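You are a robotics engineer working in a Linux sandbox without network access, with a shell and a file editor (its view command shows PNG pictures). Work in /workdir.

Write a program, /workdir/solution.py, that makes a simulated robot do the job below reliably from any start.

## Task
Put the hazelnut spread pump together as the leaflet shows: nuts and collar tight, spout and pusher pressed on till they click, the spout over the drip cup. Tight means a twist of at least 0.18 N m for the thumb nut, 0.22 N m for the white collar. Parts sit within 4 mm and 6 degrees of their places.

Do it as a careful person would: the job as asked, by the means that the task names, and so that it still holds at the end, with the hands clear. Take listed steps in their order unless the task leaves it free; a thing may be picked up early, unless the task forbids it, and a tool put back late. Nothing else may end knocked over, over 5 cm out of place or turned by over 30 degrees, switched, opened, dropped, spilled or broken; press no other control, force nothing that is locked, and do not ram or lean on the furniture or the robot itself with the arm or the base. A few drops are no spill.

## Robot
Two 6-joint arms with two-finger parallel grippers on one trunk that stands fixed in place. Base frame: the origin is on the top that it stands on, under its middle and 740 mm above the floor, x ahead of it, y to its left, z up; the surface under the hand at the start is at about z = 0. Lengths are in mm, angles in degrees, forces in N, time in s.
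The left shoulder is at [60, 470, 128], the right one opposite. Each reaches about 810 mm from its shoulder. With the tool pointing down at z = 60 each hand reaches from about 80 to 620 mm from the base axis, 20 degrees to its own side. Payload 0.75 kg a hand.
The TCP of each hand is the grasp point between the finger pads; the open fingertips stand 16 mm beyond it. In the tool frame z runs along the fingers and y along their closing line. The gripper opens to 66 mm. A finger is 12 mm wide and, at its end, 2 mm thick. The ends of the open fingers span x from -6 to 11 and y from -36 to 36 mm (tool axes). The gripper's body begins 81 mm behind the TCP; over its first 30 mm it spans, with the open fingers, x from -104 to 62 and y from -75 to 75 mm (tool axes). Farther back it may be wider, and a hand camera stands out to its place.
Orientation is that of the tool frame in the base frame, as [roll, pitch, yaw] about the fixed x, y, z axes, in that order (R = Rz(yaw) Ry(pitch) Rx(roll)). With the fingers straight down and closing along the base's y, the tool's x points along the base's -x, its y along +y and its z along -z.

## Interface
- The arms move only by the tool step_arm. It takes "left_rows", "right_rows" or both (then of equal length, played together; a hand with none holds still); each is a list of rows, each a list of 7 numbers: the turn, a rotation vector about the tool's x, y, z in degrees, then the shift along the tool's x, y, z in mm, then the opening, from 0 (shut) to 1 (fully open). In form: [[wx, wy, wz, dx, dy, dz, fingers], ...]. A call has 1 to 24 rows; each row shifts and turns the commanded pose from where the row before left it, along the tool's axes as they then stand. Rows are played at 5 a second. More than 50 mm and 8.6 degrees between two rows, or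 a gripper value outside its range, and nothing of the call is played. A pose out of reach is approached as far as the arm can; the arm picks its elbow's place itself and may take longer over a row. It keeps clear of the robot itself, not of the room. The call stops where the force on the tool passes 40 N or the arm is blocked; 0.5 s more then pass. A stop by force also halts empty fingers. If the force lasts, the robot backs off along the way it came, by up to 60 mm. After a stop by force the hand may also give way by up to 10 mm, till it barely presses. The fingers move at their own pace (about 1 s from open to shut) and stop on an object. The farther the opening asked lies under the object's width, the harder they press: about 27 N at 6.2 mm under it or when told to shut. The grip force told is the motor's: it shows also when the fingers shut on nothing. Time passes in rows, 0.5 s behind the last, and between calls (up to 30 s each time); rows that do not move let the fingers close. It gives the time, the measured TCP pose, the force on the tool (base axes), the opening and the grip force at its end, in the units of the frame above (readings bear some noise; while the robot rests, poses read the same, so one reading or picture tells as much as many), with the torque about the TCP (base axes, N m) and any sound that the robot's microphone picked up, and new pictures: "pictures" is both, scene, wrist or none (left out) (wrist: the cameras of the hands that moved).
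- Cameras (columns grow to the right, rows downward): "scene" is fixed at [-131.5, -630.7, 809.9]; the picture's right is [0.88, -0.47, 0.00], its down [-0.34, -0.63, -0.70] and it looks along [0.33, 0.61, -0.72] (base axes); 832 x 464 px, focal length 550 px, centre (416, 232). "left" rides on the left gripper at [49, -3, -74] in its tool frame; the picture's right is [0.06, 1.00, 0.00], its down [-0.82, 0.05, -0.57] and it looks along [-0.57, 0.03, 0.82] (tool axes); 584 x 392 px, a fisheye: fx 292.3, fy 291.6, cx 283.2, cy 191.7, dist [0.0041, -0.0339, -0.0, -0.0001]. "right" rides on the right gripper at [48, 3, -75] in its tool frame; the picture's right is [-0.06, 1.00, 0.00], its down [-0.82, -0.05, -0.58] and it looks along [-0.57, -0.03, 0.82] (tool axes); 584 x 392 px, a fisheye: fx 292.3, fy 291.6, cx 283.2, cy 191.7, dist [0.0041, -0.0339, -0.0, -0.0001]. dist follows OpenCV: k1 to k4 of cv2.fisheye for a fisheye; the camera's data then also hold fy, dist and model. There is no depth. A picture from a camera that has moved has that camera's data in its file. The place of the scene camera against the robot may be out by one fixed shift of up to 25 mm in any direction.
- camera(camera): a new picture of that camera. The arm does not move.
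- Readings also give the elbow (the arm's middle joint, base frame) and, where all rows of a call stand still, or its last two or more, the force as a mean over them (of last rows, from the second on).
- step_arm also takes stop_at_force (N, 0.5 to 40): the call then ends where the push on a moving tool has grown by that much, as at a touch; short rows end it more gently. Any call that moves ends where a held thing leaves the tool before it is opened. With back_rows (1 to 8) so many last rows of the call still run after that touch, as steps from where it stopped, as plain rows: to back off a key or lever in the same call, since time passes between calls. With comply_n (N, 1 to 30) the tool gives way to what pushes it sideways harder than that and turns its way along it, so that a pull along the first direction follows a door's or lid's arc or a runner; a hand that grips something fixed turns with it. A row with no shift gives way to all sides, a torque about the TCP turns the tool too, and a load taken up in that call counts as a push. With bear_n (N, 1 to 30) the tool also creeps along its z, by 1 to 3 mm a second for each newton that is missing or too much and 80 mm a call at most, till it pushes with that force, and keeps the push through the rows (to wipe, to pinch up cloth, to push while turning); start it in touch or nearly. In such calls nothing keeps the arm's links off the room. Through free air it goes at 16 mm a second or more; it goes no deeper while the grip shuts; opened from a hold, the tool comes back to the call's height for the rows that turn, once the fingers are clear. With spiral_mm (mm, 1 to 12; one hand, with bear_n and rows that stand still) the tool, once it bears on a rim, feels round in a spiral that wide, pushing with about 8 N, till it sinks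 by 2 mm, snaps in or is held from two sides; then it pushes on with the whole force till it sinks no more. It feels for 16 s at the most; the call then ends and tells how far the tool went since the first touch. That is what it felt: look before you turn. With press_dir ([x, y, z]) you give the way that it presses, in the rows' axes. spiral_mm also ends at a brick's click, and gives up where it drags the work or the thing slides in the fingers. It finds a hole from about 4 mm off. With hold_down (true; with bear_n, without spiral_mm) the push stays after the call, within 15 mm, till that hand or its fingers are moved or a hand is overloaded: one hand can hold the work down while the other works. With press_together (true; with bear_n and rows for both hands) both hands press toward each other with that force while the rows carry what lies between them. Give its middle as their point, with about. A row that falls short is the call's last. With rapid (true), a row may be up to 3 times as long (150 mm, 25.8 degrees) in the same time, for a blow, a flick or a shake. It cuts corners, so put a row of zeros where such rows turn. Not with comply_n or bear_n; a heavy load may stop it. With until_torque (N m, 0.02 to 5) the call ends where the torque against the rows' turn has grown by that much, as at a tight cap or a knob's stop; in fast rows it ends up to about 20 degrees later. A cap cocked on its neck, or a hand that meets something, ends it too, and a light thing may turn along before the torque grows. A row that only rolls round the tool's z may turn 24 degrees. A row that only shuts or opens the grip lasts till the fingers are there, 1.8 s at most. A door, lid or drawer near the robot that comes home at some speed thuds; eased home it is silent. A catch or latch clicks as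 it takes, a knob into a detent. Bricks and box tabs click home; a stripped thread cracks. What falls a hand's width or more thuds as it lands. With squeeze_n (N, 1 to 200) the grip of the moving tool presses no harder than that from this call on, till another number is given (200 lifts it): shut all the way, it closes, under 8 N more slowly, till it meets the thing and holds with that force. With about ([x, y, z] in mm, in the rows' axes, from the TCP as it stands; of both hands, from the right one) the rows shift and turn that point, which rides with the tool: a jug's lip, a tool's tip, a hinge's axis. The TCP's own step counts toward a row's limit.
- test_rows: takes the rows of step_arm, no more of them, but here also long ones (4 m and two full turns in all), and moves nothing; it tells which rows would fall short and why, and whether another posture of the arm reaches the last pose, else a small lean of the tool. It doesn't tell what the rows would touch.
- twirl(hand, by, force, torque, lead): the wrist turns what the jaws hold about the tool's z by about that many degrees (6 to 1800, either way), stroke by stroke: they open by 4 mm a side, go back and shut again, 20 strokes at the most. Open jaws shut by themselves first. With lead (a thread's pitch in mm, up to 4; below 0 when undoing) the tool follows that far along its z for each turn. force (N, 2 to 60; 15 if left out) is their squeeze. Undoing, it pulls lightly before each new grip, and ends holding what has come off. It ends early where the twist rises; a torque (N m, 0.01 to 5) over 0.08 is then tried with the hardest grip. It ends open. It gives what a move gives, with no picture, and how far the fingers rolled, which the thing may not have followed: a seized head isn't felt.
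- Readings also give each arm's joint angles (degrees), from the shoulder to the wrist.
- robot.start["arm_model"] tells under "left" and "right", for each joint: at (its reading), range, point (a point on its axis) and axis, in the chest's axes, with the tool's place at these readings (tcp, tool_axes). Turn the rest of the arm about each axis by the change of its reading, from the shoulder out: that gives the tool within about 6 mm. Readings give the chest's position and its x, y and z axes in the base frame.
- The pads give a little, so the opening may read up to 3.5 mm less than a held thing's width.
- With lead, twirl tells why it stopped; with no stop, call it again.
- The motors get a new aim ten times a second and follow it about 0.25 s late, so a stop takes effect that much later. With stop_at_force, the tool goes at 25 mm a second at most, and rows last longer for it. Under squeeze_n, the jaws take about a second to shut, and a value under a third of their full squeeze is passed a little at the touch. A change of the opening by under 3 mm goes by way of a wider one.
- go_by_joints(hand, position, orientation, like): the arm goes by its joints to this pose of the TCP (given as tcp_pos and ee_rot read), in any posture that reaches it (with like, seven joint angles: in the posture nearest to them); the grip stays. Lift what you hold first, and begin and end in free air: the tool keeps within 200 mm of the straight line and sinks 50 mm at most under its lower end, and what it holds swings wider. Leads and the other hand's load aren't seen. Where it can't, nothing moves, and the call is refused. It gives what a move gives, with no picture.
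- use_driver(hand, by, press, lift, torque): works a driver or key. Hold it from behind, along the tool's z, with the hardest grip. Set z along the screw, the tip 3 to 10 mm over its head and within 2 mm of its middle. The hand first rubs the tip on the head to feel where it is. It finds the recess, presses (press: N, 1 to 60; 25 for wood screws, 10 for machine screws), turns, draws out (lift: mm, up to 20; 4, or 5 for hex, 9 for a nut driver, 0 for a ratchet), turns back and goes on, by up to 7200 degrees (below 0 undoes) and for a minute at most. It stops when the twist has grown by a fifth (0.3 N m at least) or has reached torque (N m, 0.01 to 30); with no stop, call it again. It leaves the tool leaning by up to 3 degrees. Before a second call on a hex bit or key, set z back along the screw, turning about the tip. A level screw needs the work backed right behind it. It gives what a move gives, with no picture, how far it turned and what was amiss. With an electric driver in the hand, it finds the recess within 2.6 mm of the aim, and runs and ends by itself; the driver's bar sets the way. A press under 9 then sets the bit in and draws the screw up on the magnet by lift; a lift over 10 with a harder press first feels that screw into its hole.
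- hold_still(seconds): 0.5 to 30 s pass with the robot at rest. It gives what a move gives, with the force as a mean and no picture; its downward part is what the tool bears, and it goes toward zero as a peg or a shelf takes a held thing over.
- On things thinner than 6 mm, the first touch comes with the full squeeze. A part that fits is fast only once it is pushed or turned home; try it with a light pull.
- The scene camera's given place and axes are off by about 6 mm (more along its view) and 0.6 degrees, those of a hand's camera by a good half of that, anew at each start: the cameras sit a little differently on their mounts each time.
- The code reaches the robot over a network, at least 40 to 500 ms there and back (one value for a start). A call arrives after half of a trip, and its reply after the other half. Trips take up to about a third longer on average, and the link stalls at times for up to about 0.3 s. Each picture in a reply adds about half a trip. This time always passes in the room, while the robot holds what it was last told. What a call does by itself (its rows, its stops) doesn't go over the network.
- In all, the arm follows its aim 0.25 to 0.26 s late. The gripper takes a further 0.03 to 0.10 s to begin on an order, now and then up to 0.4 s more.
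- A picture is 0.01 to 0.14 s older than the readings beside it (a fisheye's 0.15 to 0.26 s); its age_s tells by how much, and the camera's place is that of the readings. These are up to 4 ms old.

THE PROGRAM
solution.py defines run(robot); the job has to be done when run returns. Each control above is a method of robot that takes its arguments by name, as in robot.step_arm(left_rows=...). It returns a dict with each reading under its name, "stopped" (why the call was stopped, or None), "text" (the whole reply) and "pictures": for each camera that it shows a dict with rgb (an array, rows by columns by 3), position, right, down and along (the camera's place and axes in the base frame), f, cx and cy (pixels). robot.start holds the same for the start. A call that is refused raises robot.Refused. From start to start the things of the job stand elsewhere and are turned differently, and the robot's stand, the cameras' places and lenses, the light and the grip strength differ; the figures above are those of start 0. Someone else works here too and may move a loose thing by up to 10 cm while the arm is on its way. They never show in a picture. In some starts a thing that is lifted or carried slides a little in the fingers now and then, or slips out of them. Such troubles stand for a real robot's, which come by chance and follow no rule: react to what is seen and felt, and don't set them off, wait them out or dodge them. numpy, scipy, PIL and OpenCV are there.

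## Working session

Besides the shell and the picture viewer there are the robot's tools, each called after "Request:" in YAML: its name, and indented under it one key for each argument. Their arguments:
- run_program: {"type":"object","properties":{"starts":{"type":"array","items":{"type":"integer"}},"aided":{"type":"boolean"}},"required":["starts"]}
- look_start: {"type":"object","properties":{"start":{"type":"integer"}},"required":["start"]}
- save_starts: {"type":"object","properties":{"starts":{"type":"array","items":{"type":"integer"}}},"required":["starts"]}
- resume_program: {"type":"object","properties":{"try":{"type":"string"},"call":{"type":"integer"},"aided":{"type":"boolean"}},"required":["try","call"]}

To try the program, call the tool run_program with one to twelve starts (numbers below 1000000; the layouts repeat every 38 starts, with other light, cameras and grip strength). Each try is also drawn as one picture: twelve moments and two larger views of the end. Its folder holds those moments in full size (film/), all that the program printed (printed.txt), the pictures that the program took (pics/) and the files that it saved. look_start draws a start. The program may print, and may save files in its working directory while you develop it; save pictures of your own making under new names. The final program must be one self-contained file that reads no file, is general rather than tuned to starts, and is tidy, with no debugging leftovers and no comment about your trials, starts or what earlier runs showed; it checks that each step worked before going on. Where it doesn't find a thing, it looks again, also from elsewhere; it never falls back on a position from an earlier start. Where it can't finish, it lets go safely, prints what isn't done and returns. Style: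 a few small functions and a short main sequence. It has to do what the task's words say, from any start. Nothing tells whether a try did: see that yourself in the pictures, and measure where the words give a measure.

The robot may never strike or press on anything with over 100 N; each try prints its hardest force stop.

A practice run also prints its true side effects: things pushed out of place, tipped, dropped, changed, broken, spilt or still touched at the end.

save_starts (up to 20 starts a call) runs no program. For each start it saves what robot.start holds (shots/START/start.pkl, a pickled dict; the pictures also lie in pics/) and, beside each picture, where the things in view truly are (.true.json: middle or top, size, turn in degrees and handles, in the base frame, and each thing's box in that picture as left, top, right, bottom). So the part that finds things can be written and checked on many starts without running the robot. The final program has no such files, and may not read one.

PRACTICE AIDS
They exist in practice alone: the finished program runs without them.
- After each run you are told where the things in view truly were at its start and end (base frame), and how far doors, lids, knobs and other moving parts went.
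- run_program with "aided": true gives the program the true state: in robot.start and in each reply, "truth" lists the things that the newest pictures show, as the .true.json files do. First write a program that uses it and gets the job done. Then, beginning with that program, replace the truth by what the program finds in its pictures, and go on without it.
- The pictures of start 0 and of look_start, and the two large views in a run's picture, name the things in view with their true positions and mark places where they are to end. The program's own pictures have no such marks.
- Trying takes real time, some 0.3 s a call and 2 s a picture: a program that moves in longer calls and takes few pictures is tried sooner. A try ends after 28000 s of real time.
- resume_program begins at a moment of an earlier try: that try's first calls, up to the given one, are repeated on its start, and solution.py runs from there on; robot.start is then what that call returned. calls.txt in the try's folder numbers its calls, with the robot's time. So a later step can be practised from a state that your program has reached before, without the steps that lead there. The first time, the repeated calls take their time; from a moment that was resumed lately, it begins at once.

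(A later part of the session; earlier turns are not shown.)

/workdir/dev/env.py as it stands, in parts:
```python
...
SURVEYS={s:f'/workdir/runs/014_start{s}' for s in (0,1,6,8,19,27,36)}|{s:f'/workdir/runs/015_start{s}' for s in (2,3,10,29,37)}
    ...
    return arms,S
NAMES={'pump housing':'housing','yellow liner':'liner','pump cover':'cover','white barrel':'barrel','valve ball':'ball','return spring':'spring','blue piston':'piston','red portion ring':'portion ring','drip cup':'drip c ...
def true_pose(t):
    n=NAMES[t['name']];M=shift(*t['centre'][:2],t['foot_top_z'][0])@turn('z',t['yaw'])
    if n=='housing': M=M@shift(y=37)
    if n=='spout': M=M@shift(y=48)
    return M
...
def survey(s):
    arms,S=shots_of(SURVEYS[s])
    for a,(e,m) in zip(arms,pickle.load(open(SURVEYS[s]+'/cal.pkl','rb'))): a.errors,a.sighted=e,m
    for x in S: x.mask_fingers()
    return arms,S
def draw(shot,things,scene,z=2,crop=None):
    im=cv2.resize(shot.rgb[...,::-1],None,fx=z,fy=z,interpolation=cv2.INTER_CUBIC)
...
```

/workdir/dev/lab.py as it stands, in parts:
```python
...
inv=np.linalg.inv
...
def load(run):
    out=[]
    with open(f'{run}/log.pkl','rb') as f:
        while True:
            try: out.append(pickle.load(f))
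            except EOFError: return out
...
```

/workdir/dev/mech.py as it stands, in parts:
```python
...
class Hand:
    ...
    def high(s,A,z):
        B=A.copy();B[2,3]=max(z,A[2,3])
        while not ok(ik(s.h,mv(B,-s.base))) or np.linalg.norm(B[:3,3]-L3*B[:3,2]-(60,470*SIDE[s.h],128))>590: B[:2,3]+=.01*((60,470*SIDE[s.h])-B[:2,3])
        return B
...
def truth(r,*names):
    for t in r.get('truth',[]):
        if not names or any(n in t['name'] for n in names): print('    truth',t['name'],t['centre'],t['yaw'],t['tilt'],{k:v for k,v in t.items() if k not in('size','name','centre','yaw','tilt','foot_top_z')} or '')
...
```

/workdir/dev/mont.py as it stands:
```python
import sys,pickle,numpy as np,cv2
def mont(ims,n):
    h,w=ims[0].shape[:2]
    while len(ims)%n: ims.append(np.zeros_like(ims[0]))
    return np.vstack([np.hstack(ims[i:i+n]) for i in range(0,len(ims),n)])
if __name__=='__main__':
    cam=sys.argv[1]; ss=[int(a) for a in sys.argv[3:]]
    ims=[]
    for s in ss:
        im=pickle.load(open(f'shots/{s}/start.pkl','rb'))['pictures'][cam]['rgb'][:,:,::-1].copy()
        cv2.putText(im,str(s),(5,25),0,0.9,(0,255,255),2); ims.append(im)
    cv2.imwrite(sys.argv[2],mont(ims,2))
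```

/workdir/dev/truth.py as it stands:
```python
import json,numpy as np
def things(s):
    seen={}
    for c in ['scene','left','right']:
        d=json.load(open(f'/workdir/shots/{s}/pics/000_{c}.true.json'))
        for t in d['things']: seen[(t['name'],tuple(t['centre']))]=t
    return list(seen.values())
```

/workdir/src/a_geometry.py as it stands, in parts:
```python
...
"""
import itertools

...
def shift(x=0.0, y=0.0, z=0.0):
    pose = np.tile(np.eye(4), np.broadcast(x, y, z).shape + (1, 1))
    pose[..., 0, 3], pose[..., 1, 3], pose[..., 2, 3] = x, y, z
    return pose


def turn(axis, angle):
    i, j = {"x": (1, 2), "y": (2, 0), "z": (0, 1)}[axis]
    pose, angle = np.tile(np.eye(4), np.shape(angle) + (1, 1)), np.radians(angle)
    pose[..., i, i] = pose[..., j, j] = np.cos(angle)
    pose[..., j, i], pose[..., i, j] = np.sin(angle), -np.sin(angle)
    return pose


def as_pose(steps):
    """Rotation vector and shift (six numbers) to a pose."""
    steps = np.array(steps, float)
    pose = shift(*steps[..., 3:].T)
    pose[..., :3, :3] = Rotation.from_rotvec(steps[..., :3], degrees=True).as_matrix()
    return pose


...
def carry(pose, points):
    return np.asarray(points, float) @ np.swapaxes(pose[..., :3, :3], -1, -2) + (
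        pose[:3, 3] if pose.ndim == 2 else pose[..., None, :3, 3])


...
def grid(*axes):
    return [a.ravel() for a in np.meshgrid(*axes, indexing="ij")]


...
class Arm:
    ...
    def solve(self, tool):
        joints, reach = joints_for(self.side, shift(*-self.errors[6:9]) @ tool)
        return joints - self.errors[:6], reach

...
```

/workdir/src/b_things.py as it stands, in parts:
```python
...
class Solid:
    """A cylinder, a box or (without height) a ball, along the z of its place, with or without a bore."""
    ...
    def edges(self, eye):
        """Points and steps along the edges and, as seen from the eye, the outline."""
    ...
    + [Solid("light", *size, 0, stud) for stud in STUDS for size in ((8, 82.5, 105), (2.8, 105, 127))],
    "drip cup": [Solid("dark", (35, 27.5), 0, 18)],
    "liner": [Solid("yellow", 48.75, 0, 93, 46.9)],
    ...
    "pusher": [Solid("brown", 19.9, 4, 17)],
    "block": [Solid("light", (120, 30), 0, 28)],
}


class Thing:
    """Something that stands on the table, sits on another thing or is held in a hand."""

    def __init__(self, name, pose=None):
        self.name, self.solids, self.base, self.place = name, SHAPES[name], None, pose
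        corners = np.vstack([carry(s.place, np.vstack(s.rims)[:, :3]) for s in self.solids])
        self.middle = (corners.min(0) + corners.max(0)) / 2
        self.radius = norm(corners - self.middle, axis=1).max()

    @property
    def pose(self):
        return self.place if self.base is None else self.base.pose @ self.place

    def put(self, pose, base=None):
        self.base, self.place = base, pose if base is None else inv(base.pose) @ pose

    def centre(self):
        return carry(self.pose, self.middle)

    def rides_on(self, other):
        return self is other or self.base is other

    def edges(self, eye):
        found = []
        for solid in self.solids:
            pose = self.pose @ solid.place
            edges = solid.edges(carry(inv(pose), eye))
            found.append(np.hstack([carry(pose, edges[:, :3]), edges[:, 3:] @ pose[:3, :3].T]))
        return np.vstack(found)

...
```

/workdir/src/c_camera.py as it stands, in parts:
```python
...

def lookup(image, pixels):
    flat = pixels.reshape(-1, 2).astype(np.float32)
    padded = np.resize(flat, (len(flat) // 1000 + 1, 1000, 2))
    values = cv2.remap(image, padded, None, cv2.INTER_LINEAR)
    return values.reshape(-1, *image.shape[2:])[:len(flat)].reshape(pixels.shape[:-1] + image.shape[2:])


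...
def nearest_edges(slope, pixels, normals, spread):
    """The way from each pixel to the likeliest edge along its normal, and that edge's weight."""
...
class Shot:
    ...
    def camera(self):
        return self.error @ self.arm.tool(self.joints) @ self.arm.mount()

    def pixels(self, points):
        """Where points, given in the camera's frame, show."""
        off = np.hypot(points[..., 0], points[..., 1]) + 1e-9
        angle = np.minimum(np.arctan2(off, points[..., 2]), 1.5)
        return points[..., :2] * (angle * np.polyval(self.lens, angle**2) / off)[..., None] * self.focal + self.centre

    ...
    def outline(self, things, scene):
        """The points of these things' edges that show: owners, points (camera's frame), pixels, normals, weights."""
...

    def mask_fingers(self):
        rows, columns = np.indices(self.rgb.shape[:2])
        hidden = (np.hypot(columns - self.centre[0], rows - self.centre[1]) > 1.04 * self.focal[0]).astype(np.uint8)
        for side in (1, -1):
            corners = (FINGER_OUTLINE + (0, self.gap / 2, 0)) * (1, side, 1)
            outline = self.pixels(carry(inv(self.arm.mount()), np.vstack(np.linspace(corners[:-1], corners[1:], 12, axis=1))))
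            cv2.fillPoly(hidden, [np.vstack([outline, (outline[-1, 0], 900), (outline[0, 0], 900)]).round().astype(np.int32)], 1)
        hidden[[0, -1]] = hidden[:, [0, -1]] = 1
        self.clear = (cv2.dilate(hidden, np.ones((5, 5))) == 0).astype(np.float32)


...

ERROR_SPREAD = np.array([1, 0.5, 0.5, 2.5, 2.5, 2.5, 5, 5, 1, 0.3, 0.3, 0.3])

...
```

View /tmp/a.png

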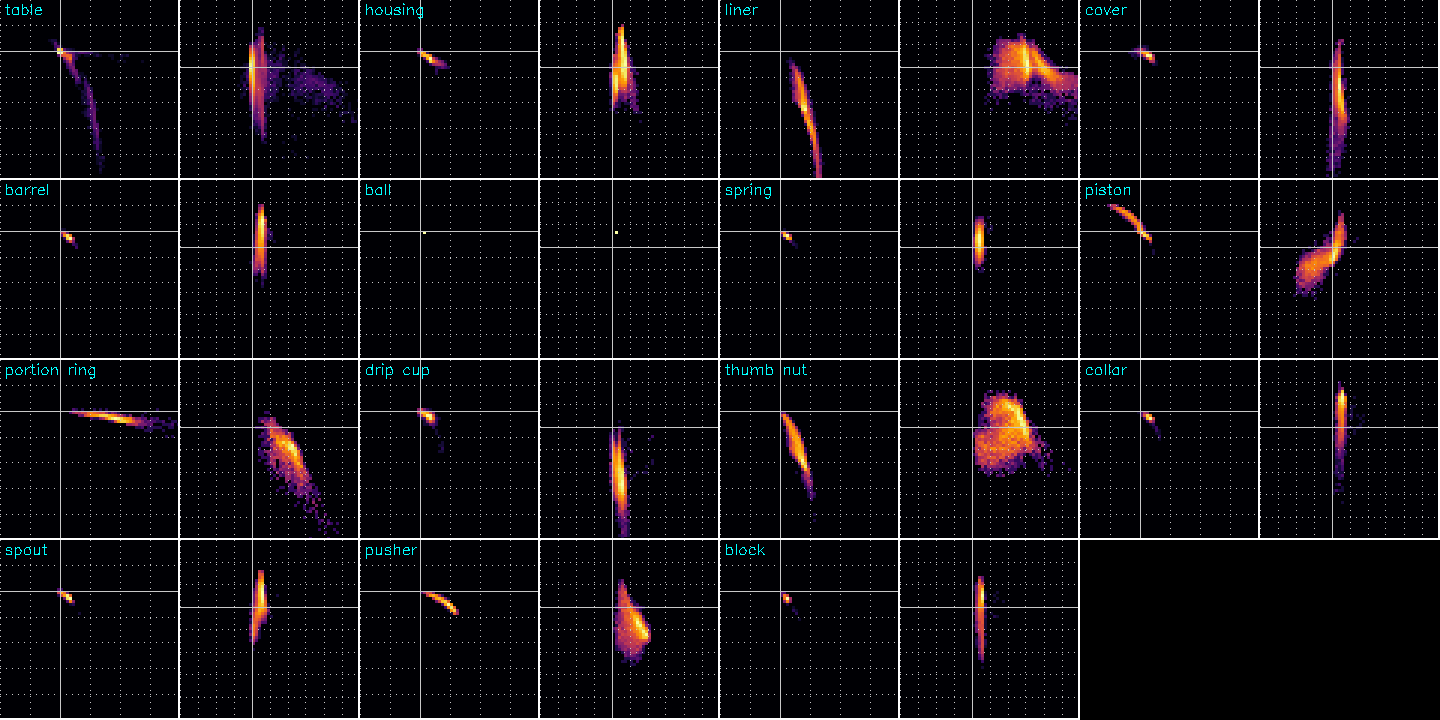

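```bash
cd /workdir/dev; export OMP_NUM_THREADS=1; cat > t_ortho.py <<'E'
from env import *
def fitted(s):
    arms,S=survey(s);P,E=pickle.load(open(SURVEYS[s]+'/fit.pkl','rb'))
    for x,e in zip(S,E): x.error=e
    return arms,S,[Thing(n,p) for n,p in P]
def ortho(S,M,xr,yr,k=3,n=4,power=6):
    xs,ys=np.arange(xr[0],xr[1],1/k),np.arange(yr[1],yr[0],-1/k);Y,X=np.meshgrid(ys,xs,indexing='ij');p=carry(M,np.c_[X.ravel(),Y.ravel(),0*X.ravel()])
    acc=0;W=1e-30
    for x in S:
        c=carry(inv(x.camera()),p);u=x.pixels(c);w=lookup(x.clear,u)*(200/norm(c,axis=1))**power;acc=acc+lookup(x.rgb,u)*w[:,None];W=W+w
    im=(acc/W[:,None]).reshape(*X.shape,3)[...,::-1].astype(np.uint8).copy()
    for v in range(int(xr[0]//10*10),xr[1],10): a=int((v-xr[0])*k);im[:(12 if v%50==0 else 5),max(a,0)]=(0,255,0)
    for v in range(int(yr[0]//10*10),yr[1],10): a=int((yr[1]-v)*k);im[min(a,len(im)-1),:(12 if v%50==0 else 5)]=(0,255,0)
    return im
if __name__=='__main__':
    ims=[]
    for s in (0,1,8):
        arms,S,scene=fitted(s);T={t.name:t for t in scene}
        print(carry(inv(true_pose([t for t in truths(s) if 'block' in t['name']][0])),[t for t in truths(s) if 'ball' in t['name']][0]['centre']))
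        ims.append(np.hstack([ortho(S,T['block'].pose@shift(z=28),(-130,130),(-50,50)),ortho(S,T['drip cup'].pose@shift(z=18),(-50,50),(-50,50)),ortho(S,T['spout'].pose@shift(z=16)@turn('z',90),(-130,30),(-50,50))]))
    cv2.imwrite('/tmp/a.png',np.vstack(ims))
E
python3 t_ortho.py; python3 - <<'E'
from env import *
B=[];L=[]
for s in range(38):
    T=truths(s);b=[t for t in T if 'block' in t['name']];a=[t for t in T if 'ball' in t['name']]
    if a and b: B.append(carry(inv(true_pose(b[0])),a[0]['centre']))
    L+=[t['size']+[t['yaw']] for t in T if 'leaflet' in t['name']]
print(np.mean(B,0),np.std(B,0),len(B),np.mean(L,0),np.std(L,0))
print({(t['name'],tuple(t['size'])) for s in range(38) for t in truths(s) if t['name'] not in NAMES})
E
```

```text
[93.54 -0.22 35.  ]
[93.  0. 35.]
[92.61  0.15 35.  ]
[92.95 -0.11 35.  ] [0.36 0.48 0.  ] 38 [420.   193.   265.   -90.14] [0.   0.   0.   2.24]
set()
```

View /tmp/a.png

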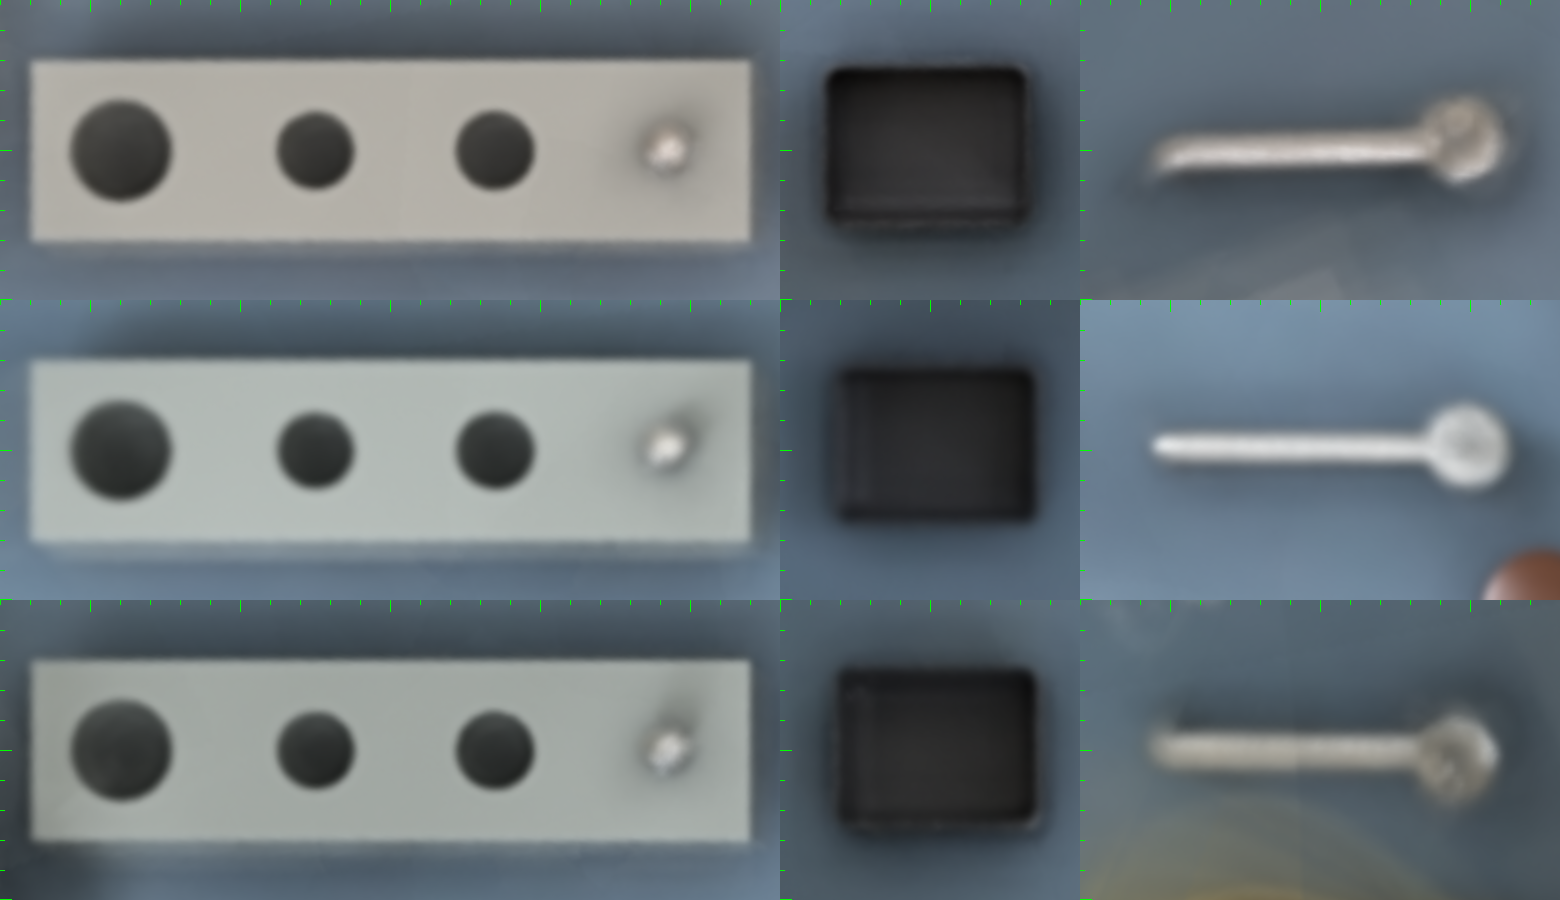

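```bash
cd /workdir/dev; export OMP_NUM_THREADS=1; cat > t_leaf.py <<'E'
from t_ortho import *
ims=[]
for s,ks in ((0,(0,14)),(37,(7,13)),(8,(13,14))):
    arms,S,scene=fitted(s)
    SHAPES['leaflet']=[Solid('light',(210,1),0,297,0,shift(y=-95)@turn('x',-27)),Solid('light',(210,96),0,2)]
    t=Thing('leaflet',true_pose([t for t in truths(s) if 'leaflet' in t['name']][0]))
    for k in ks: ims.append(draw(S[k],[t],scene+[t],z=2,crop=(t.centre(),500)))
cv2.imwrite('/tmp/a.png',mont(ims,3))
E
python3 t_leaf.py
```

```text
Traceback (most recent call last):
  File "/workdir/dev/t_leaf.py", line 6, in <module>
    t=Thing('leaflet',true_pose([t for t in truths(s) if 'leaflet' in t['name']][0]))
                                ~~~~~~~~~~~~~~~~~~~~~~~~~~~~~~~~~~~~~~~~~~~~~~~~^^^
IndexError: list index out of range
```

View /tmp/a.png

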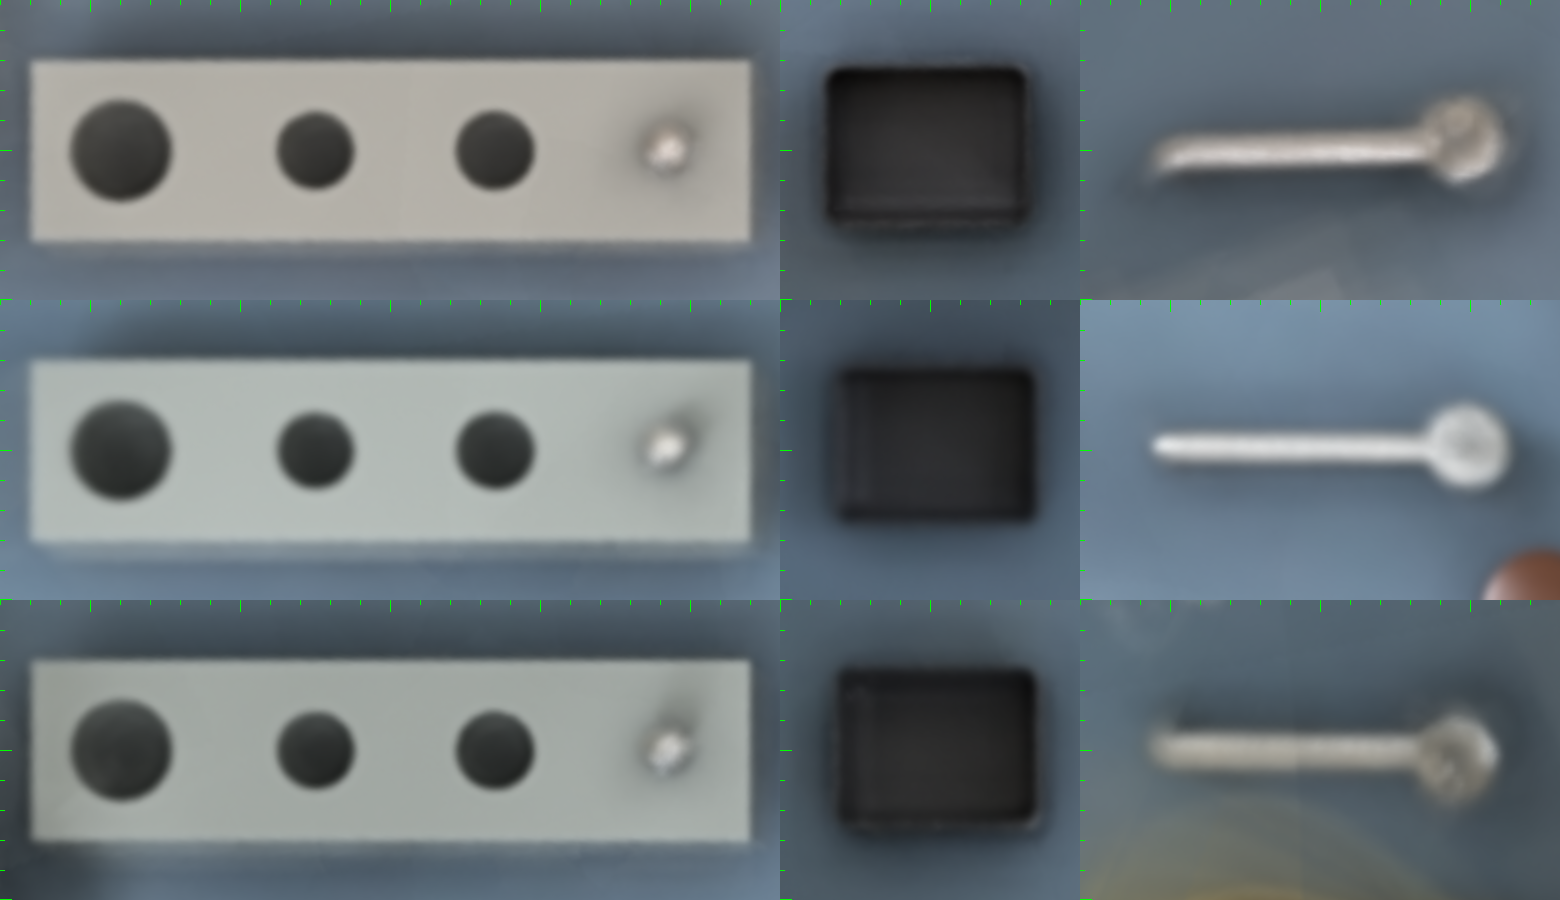

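```bash
cd /workdir/dev; export OMP_NUM_THREADS=1; cat >> env.py <<'E'
_t0=truths
def truths(s):
    if s not in SURVEYS: return _t0(s)
    f=SURVEYS[s]+'/truth.pkl'
    if not os.path.exists(f):
        T={(t['name'],tuple(t['centre'])):t for t in _t0(s)}
        for n,kw,r in load(SURVEYS[s]):
            for t in r.get('truth',[]):
                if not any(k[0]==t['name'] and norm(np.array(k[1])-t['centre'])<5 for k in T): T[(t['name'],tuple(t['centre']))]=t
        pickle.dump(list(T.values()),open(f,'wb'))
    return pickle.load(open(f,'rb'))
E
python3 - <<'E'
from env import *
for s in SURVEYS: print(s,len(truths(s)),[(t['name'],t['centre'],t['tilt']) for t in truths(s) if t['name'] not in NAMES or t['tilt']>3],len([t for t in truths(s) if 'leaflet' in t['name']]))
E
python3 t_leaf.py
```

```text
0 16 [] 1
1 16 [] 1
6 16 [] 1
8 16 [] 1
19 16 [('return spring', [245.0, -206.0, 11.0], 90)] 1
27 16 [] 1
36 16 [] 1
2 16 [] 1
3 16 [] 1
10 16 [] 1
29 16 [] 1
37 16 [('blue piston', [559.0, -310.0, 10.0], 95)] 1
```

View /tmp/a.png

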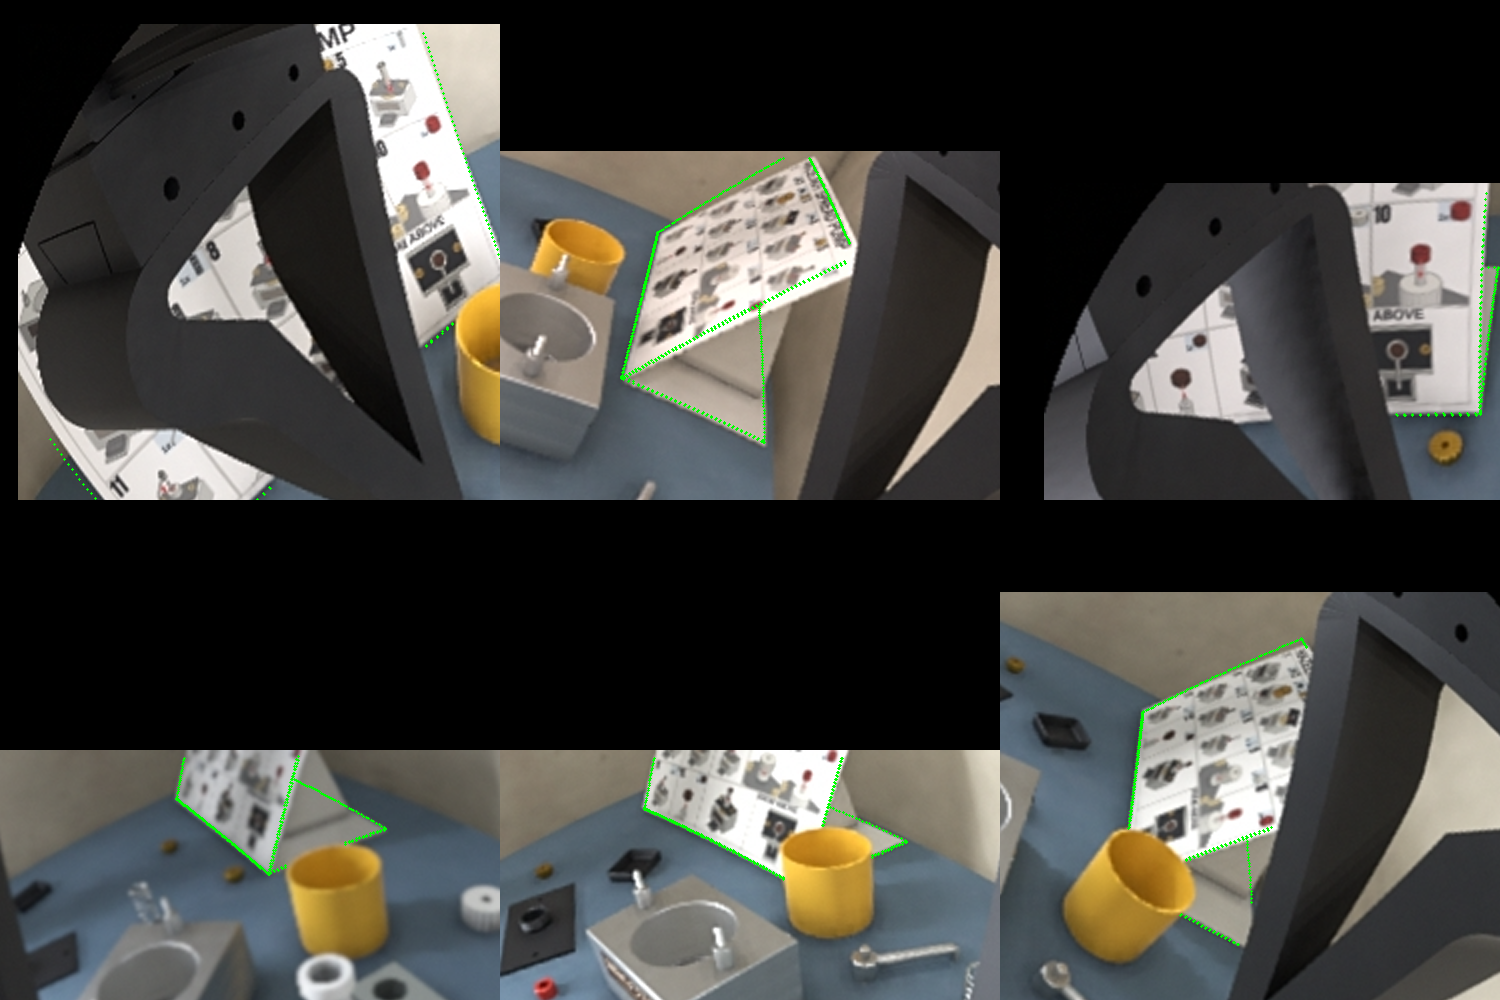

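```bash
cd /workdir; python3 - <<'E'
s=open('src/b_things.py').read()
s=s.replace('''    "block": [Solid("light", (120, 30), 0, 28)],
''','''    "block": [Solid("light", (120, 30), 0, 28)]
    + [Solid("dark", size, 27.8, 28.01, 0, shift(x)) for x, size in ((-90, 17), (-25, 13), (35, 13))],
    "leaflet": [Solid("light", (210, 1.5), 0, 305, 0, shift(y=-95) @ turn("x", -30)), Solid("light", (210, 96), 0, 2)],
    "stand": [Solid("dark", 52, 0, 110), Solid("dark", 24, 0, 520, 0, shift(z=107) @ turn("y", -18.5))]
    + [Solid("dark", *size, 0, shift(60, y)) for y in (470, -470) for size in ((105, 0, 25), (65, 25, 190))],
''')
s=s.replace('Solid("dark", (35, 27.5), 0, 18)','Solid("dark", (34.5, 27), 0, 18)')
s=s.replace('''        corners = np.vstack([carry(s.place, np.vstack(s.rims)[:, :3]) for s in self.solids])
        self.middle = (corners.min(0) + corners.max(0)) / 2
        self.radius = norm(corners - self.middle, axis=1).max()
''','''        self.hull = np.vstack([carry(s.place, s.edges(np.array([1e4, 0, 0]))[:, :3]) for s in self.solids])
        self.middle = (self.hull.min(0) + self.hull.max(0)) / 2
        self.radius = norm(self.hull - self.middle, axis=1).max()
        self.round = len({s.round and s.place[0, 3] == 0 and s.place[2, 2] == 1 for s in self.solids} - {True}) == 0
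''')
s=s.replace('''    def rides_on(''','''    def resting(self, tilt):
        """Its pose when it rests on the table at that tilt, its middle over the origin."""
        pose = turn("x", tilt) @ shift(*-self.middle)
        return shift(z=-carry(pose, self.hull)[:, 2].min()) @ pose

    def rides_on(''')
s=s.replace('''        self.round = len({s.round and s.place[0, 3] == 0 and s.place[2, 2] == 1 for s in self.solids} - {True}) == 0
''','''        self.round = all(s.round and np.allclose(s.place, np.eye(4)) for s in self.solids)
''')
open('src/b_things.py','w').write(s)
s=open('src/c_camera.py').read()
s=s.replace('''    def mask_fingers(self):''','''    def tints(self):
        """Red and blue against green, and the brightness, as logarithms."""
        red, green, blue = np.log(cv2.GaussianBlur(self.rgb, (0, 0), 0.7) + np.float32(4)).transpose(2, 0, 1)
        return np.dstack([red - green, blue - green, 0.08 * green])

    @functools.cached_property
    def colours(self):
        """For each pixel, which of the COLOURS it has (none where the fingers hide it)."""
        tints = self.tints() - self.arm.table_tint
        unlike = [np.min([((tints - np.float32(t)) ** 2).sum(2) for t in usual], 0) for usual in COLOURS.values()]
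        return [((np.argmin(unlike, 0) == i) * self.clear).astype(np.float32) for i in range(len(COLOURS))]

    def mask_fingers(self):''')
s=s.replace('''def lookup(''','''COLOURS = {"table": [(0, 0, 0), (0.02, 0, 0.04), (-0.01, 0, -0.04)], "light": [(0.12, -0.1, 0.03), (0.1, -0.08, -0.005)],
           "dark": [(0.12, -0.08, -0.06), (0.06, -0.02, -0.12)], "yellow": [(0.22, -0.45, -0.02), (0.45, -1.1, 0)],
           "red": [(0.55, -0.08, -0.03), (1, -0.15, -0.06)], "brown": [(0.4, -0.28, -0.04)], "blue": [(-0.2, 0.35, -0.04)]}


def lookup(''')
s=s.replace('''ERROR_SPREAD =''','''def table_tint(shots):
    """The commonest tint of what lies between the arms."""
    tints = []
    for shot in shots:
        pixels = shot.pixels(carry(inv(shot.camera()), np.c_[(*grid(range(50, 500, 15), range(-450, 451, 15), [0]),)]))
        tints.append(lookup(shot.tints(), pixels)[lookup(shot.clear, pixels) > 0.9])
    return np.median(np.vstack(tints), 0)


ERROR_SPREAD =''')
open('src/c_camera.py','w').write(s)
s=open('src/a_geometry.py').read()
s=s.replace('import itertools','import functools\nimport itertools')
open('src/a_geometry.py','w').write(s)
s=open('dev/env.py').read()
s=s.replace('''    for x in S: x.mask_fingers()
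''','''    for x in S: x.mask_fingers()
    for a in arms: a.table_tint=table_tint([x for x in S if x.arm is a])
''')
open('dev/env.py','w').write(s)
E
cat > src/d_finding.py <<'E'
# ---------------------------------------------------------------- measuring and finding

ON_TABLE = (0.01, 0.01, 30, 30, 30, 0.01)
CAMERA_SLACK = (0.15, 0.15, 0.15, 0.5, 0.5, 0.5)
RIGID = (0.001,) * 6
CELL, LEVELS = 4, (4, 12, 22, 45, 75, 105, 180)
TILTS = {"barrel": (0, 87.4), "spring": (0, 90), "piston": (0, 94.8), "thumb nut": (0, 90), "portion ring": (0, 90)}


def edge_terms(shot, things, scene, pivots, moved, spread):
    """How far the edges in a shot lie from those of the things, and how that changes with steps about the pivots."""
    owners, points, pixels, normals, weights = shot.outline(things, scene)
    way, sharp = nearest_edges(shot.fine, pixels, normals, spread)
    slope = ((shot.pixels(points + 0.01 * np.eye(3)[:, None]) - pixels) * normals).sum(2).T * 100
    columns = []
    for back, signs in zip([*inv(pivots) @ shot.camera(), np.eye(4)], moved + [[-1] * len(things)]):
        along = slope @ back[:3, :3].T * np.array(signs)[owners, None]
        columns += [np.radians(np.cross(carry(back, points), along)), along]
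    return np.hstack(columns), way, weights * sharp


def fit(shots, scene, loose, marks=(), slack=CAMERA_SLACK, passes=(4, 2.5, 1.5, 1, 1)):
    """Moves the loose things (thing, pivot, spread of its six steps) till their edges lie on those in the shots.

    Each camera may be off by its slack; the marks are things that stay put and so tell by how much.
    """
    movers, pivots, spreads = map(list, zip(*loose))
    things = [t for t in scene if t in marks or any(t.rides_on(m) for m in movers)]
    moved = [[t.rides_on(m) for t in things] for m in movers]
    starts, errors = [(m.place, m.place @ inv(m.pose)) for m in movers], [s.error for s in shots]
    frames = np.array(pivots + [s.camera() for s in shots])
    prior = np.diag(np.concatenate(spreads + list(np.broadcast_to(slack, (len(shots), 6)))) ** -2.0)
    steps, shared = np.zeros(len(prior)), 6 * len(movers)
    for spread in passes:
        terms, change = [edge_terms(shot, things, scene, pivots, moved, spread) for shot in shots], np.zeros(len(prior))
        for _ in range(3):
            firmness, pull = prior.copy(), -prior @ steps
            for k, (slope, way, weights) in enumerate(terms):
                own = np.r_[:shared, shared + 6 * k + np.arange(6)]
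                weighted = slope.T * weights / (1 + ((way - slope @ change[own]) / (0.5 * spread + 0.1)) ** 2) ** 2
                firmness[np.ix_(own, own)] += weighted @ slope
                pull[own] += weighted @ way
            change = np.linalg.solve(firmness, pull)
        steps += change
        moves = frames @ as_pose(steps.reshape(-1, 6)) @ inv(frames)
        for mover, (place, to_base), move in zip(movers, starts, moves):
            mover.place = to_base @ move @ inv(to_base) @ place
        for shot, error, move in zip(shots, errors, moves[len(movers):]):
            shot.error = move @ error
    return np.sqrt(np.diag(inv(firmness))).reshape(-1, 6)


def match(thing, shots, scene):
    """The share of the thing's edges that the shots show where they should be."""
    found, total = 0, 5
    for shot in shots:
        _, _, pixels, normals, weights = shot.outline([thing], scene)
        way, sharp = nearest_edges(shot.fine, pixels, normals, 1)
        found, total = found + (weights * np.sqrt(sharp) * np.exp(-way**2 / 2)).sum(), total + weights.sum()
    return found / total


def best_views(shots, point, count):
    """The shots that show a point from nearest."""
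    def distance(shot):
        local = carry(inv(shot.camera()), point)
        return norm(local) + 500 * (1 - lookup(shot.clear, shot.pixels(local[None]))[0])
    return sorted(shots, key=distance)[:count]


class Plan:
    """How many of the shots show each colour at the spots of level planes over the table."""

    def __init__(self, shots, low=(-200, -720), high=(860, 720)):
        self.shots, self.low, self.shares = shots, np.array(low), {}
        self.spots = np.mgrid[low[0]:high[0]:CELL, low[1]:high[1]:CELL].astype(np.float32)
        for level in LEVELS:
            counts = 0
            for shot in shots:
                points = carry(inv(shot.camera()), np.dstack([*self.spots, 0 * self.spots[0] + level])).astype(np.float32)
                pixels, weight = shot.pixels(points).astype(np.float32), (300**2 / (points**2).sum(2)) ** 1.5
                counts = counts + np.array([cv2.remap(c, pixels, None, cv2.INTER_LINEAR) for c in shot.colours]) * weight
            self.shares[level] = dict(zip(COLOURS, counts / (counts.sum(0) + 0.02)))

    def likeness(self, thing):
        """For each shift of the thing from the origin: how far it has its colours there, and table around it."""
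        reach = int(thing.radius / CELL) + 4
        x, y = CELL * np.mgrid[-reach:reach + 1, -reach:reach + 1]
        sums, areas = [0, 0], [1e-9, 1e-9]
        for level, shares in self.shares.items():
            points = np.dstack([x, y, 0 * x + level])
            distances = [s.distance(carry(inv(thing.pose @ s.place), points)) for s in thing.solids]
            if np.min(distances) < 1:
                masks = [(1, "table", abs(np.min(distances, 0) - 9) < 5)]
                masks += [(0, c, np.any([d < 1 for d, s in zip(distances, thing.solids) if s.colour == c], 0))
                          for c in {s.colour for s in thing.solids}]
                for k, colour, mask in masks:
                    if mask.any():
                        share = shares[colour] if k else 0.4 * (sum(shares.values()) - shares["table"]) + 0.6 * shares[colour]
                        sums[k] += cv2.filter2D(share, -1, mask.astype(np.float32), borderType=cv2.BORDER_CONSTANT)
                        areas[k] += mask.sum()
        return (sums[0] / areas[0]) ** 2 * (sums[1] / areas[1] + 0.05)

    def guesses(self, thing, tilt):
        """Poses of the thing at that tilt with their likeness, the likeliest first."""
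        found, rest = [], thing.resting(tilt)
        for yaw in [0] if thing.round and not tilt else np.arange(0, 360, 7.5 if thing.radius > 50 else 15):
            thing.put(turn("z", yaw) @ rest)
            likeness = self.likeness(thing)
            peaks = np.argwhere((likeness == cv2.dilate(likeness, np.ones((7, 7)))) & (likeness > 0.03))
            found += [(likeness[i, j], shift(*self.spots[:, i, j]) @ thing.pose) for i, j in peaks]
        return sorted(found, key=lambda guess: -guess[0])


def find(thing, plan, scene):
    """Puts the thing where colours and edges speak most for it; gives how well they do."""
    others, best = [t for t in scene if t is not thing], (0, thing.pose)
    for tilt in TILTS.get(thing.name, [0]):
        tried, first = [], 0
        for likeness, pose in plan.guesses(thing, tilt):
            hull = carry(pose, thing.hull[::7])
            if len(tried) > 5 or likeness < 0.45 * first:
                break
            if any(norm(hull - h, axis=1).mean() < 0.3 * thing.radius + 8 for h in tried) or any(
                    np.mean(t.distance(hull) < 0) > 0.15 for t in others):
                continue
            tried, first = tried + [hull], first or likeness
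            thing.put(pose)
            shots = best_views(plan.shots, thing.centre(), 6)
            fit(shots, others + [thing], [(thing, shift(*thing.centre()), ON_TABLE)], slack=RIGID, passes=(6, 4, 2.5, 1.5))
            merit = match(thing, shots, others + [thing])
            LOG.append((thing.name, tilt, likeness, merit, thing.pose))
            best = max(best, (merit * likeness**0.5, thing.pose), key=lambda b: b[0])
    thing.put(best[1])
    return best[0]
E
cat > dev/t_find.py <<'E'
from env import *
import env
ORDER=['housing','leaflet','liner','block','cover','barrel','collar','drip cup','pusher','portion ring','thumb nut','thumb nut','piston','spout','spring']
for s in map(int,sys.argv[1:]) if sys.argv[1:] else SURVEYS:
    arms,S=survey(s);t0=time.time();plan=Plan(S);t1=time.time();scene=[Thing('stand',np.eye(4))];out=[]
    for n in ORDER:
        env.LOG=L=[];t=Thing(n);t2=time.time();m=find(t,plan,scene)
        if t.pose is None: out.append(f'{n[:4]} NONE');continue
        scene.append(t);T=[x for x in truths(s) if NAMES[x['name']]==n]
        def err(p): return min(norm((carry(p,t.middle)-x['centre'])[:2]) for x in T)
        bad=[(l*1,e) for _,tl,l,e,p in L if err(p)>15];good=[(l,e) for _,tl,l,e,p in L if np.allclose(p,t.pose)][0];b=max(bad+[(0,0)],key=lambda b:b[0]**.5*b[1])
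        yaw=(np.degrees(np.arctan2(t.pose[1,0],t.pose[0,0]))-T[0]['yaw']+180)%360-180
        out.append(f"{n[:4]} {err(t.pose):.0f}{'' if t.round else f'/{yaw:.0f}'} {good[0]:.2f},{good[1]:.2f}"+(f" ({b[0]:.2f},{b[1]:.2f})" if b[0]**.5*b[1]>.5*m else '')+(' WRONG' if err(t.pose)>15 else '')+(f' {time.time()-t2:.0f}s' if len(sys.argv)==2 else ''))
    print(s,round(t1-t0),round(time.time()-t1),' | '.join(out),flush=True)
E
cd dev; export OMP_NUM_THREADS=1; python3 t_find.py 0
```

```text
0 11 54 hous 4/-1 0.39,0.61 (0.41,0.47) 7s | leaf 676/-0 0.46,0.11 (0.46,0.11) WRONG 8s | line 6 0.43,0.68 1s | bloc 2/-0 0.73,0.76 5s | cove 3/180 0.29,0.57 5s | barr 1 0.54,0.60 5s | coll 2 0.84,0.73 1s | drip 6/-1 0.89,0.48 2s | push 2 0.67,0.58 0s | port 3 0.69,0.73 2s | thum 5 0.84,0.74 3s | thum 4 0.81,0.72 4s | pist 1 0.34,0.60 (0.33,0.36) 4s | spou 6/-2 0.56,0.55 5s | spri 2 0.63,0.60 (0.53,0.36) 4s
```

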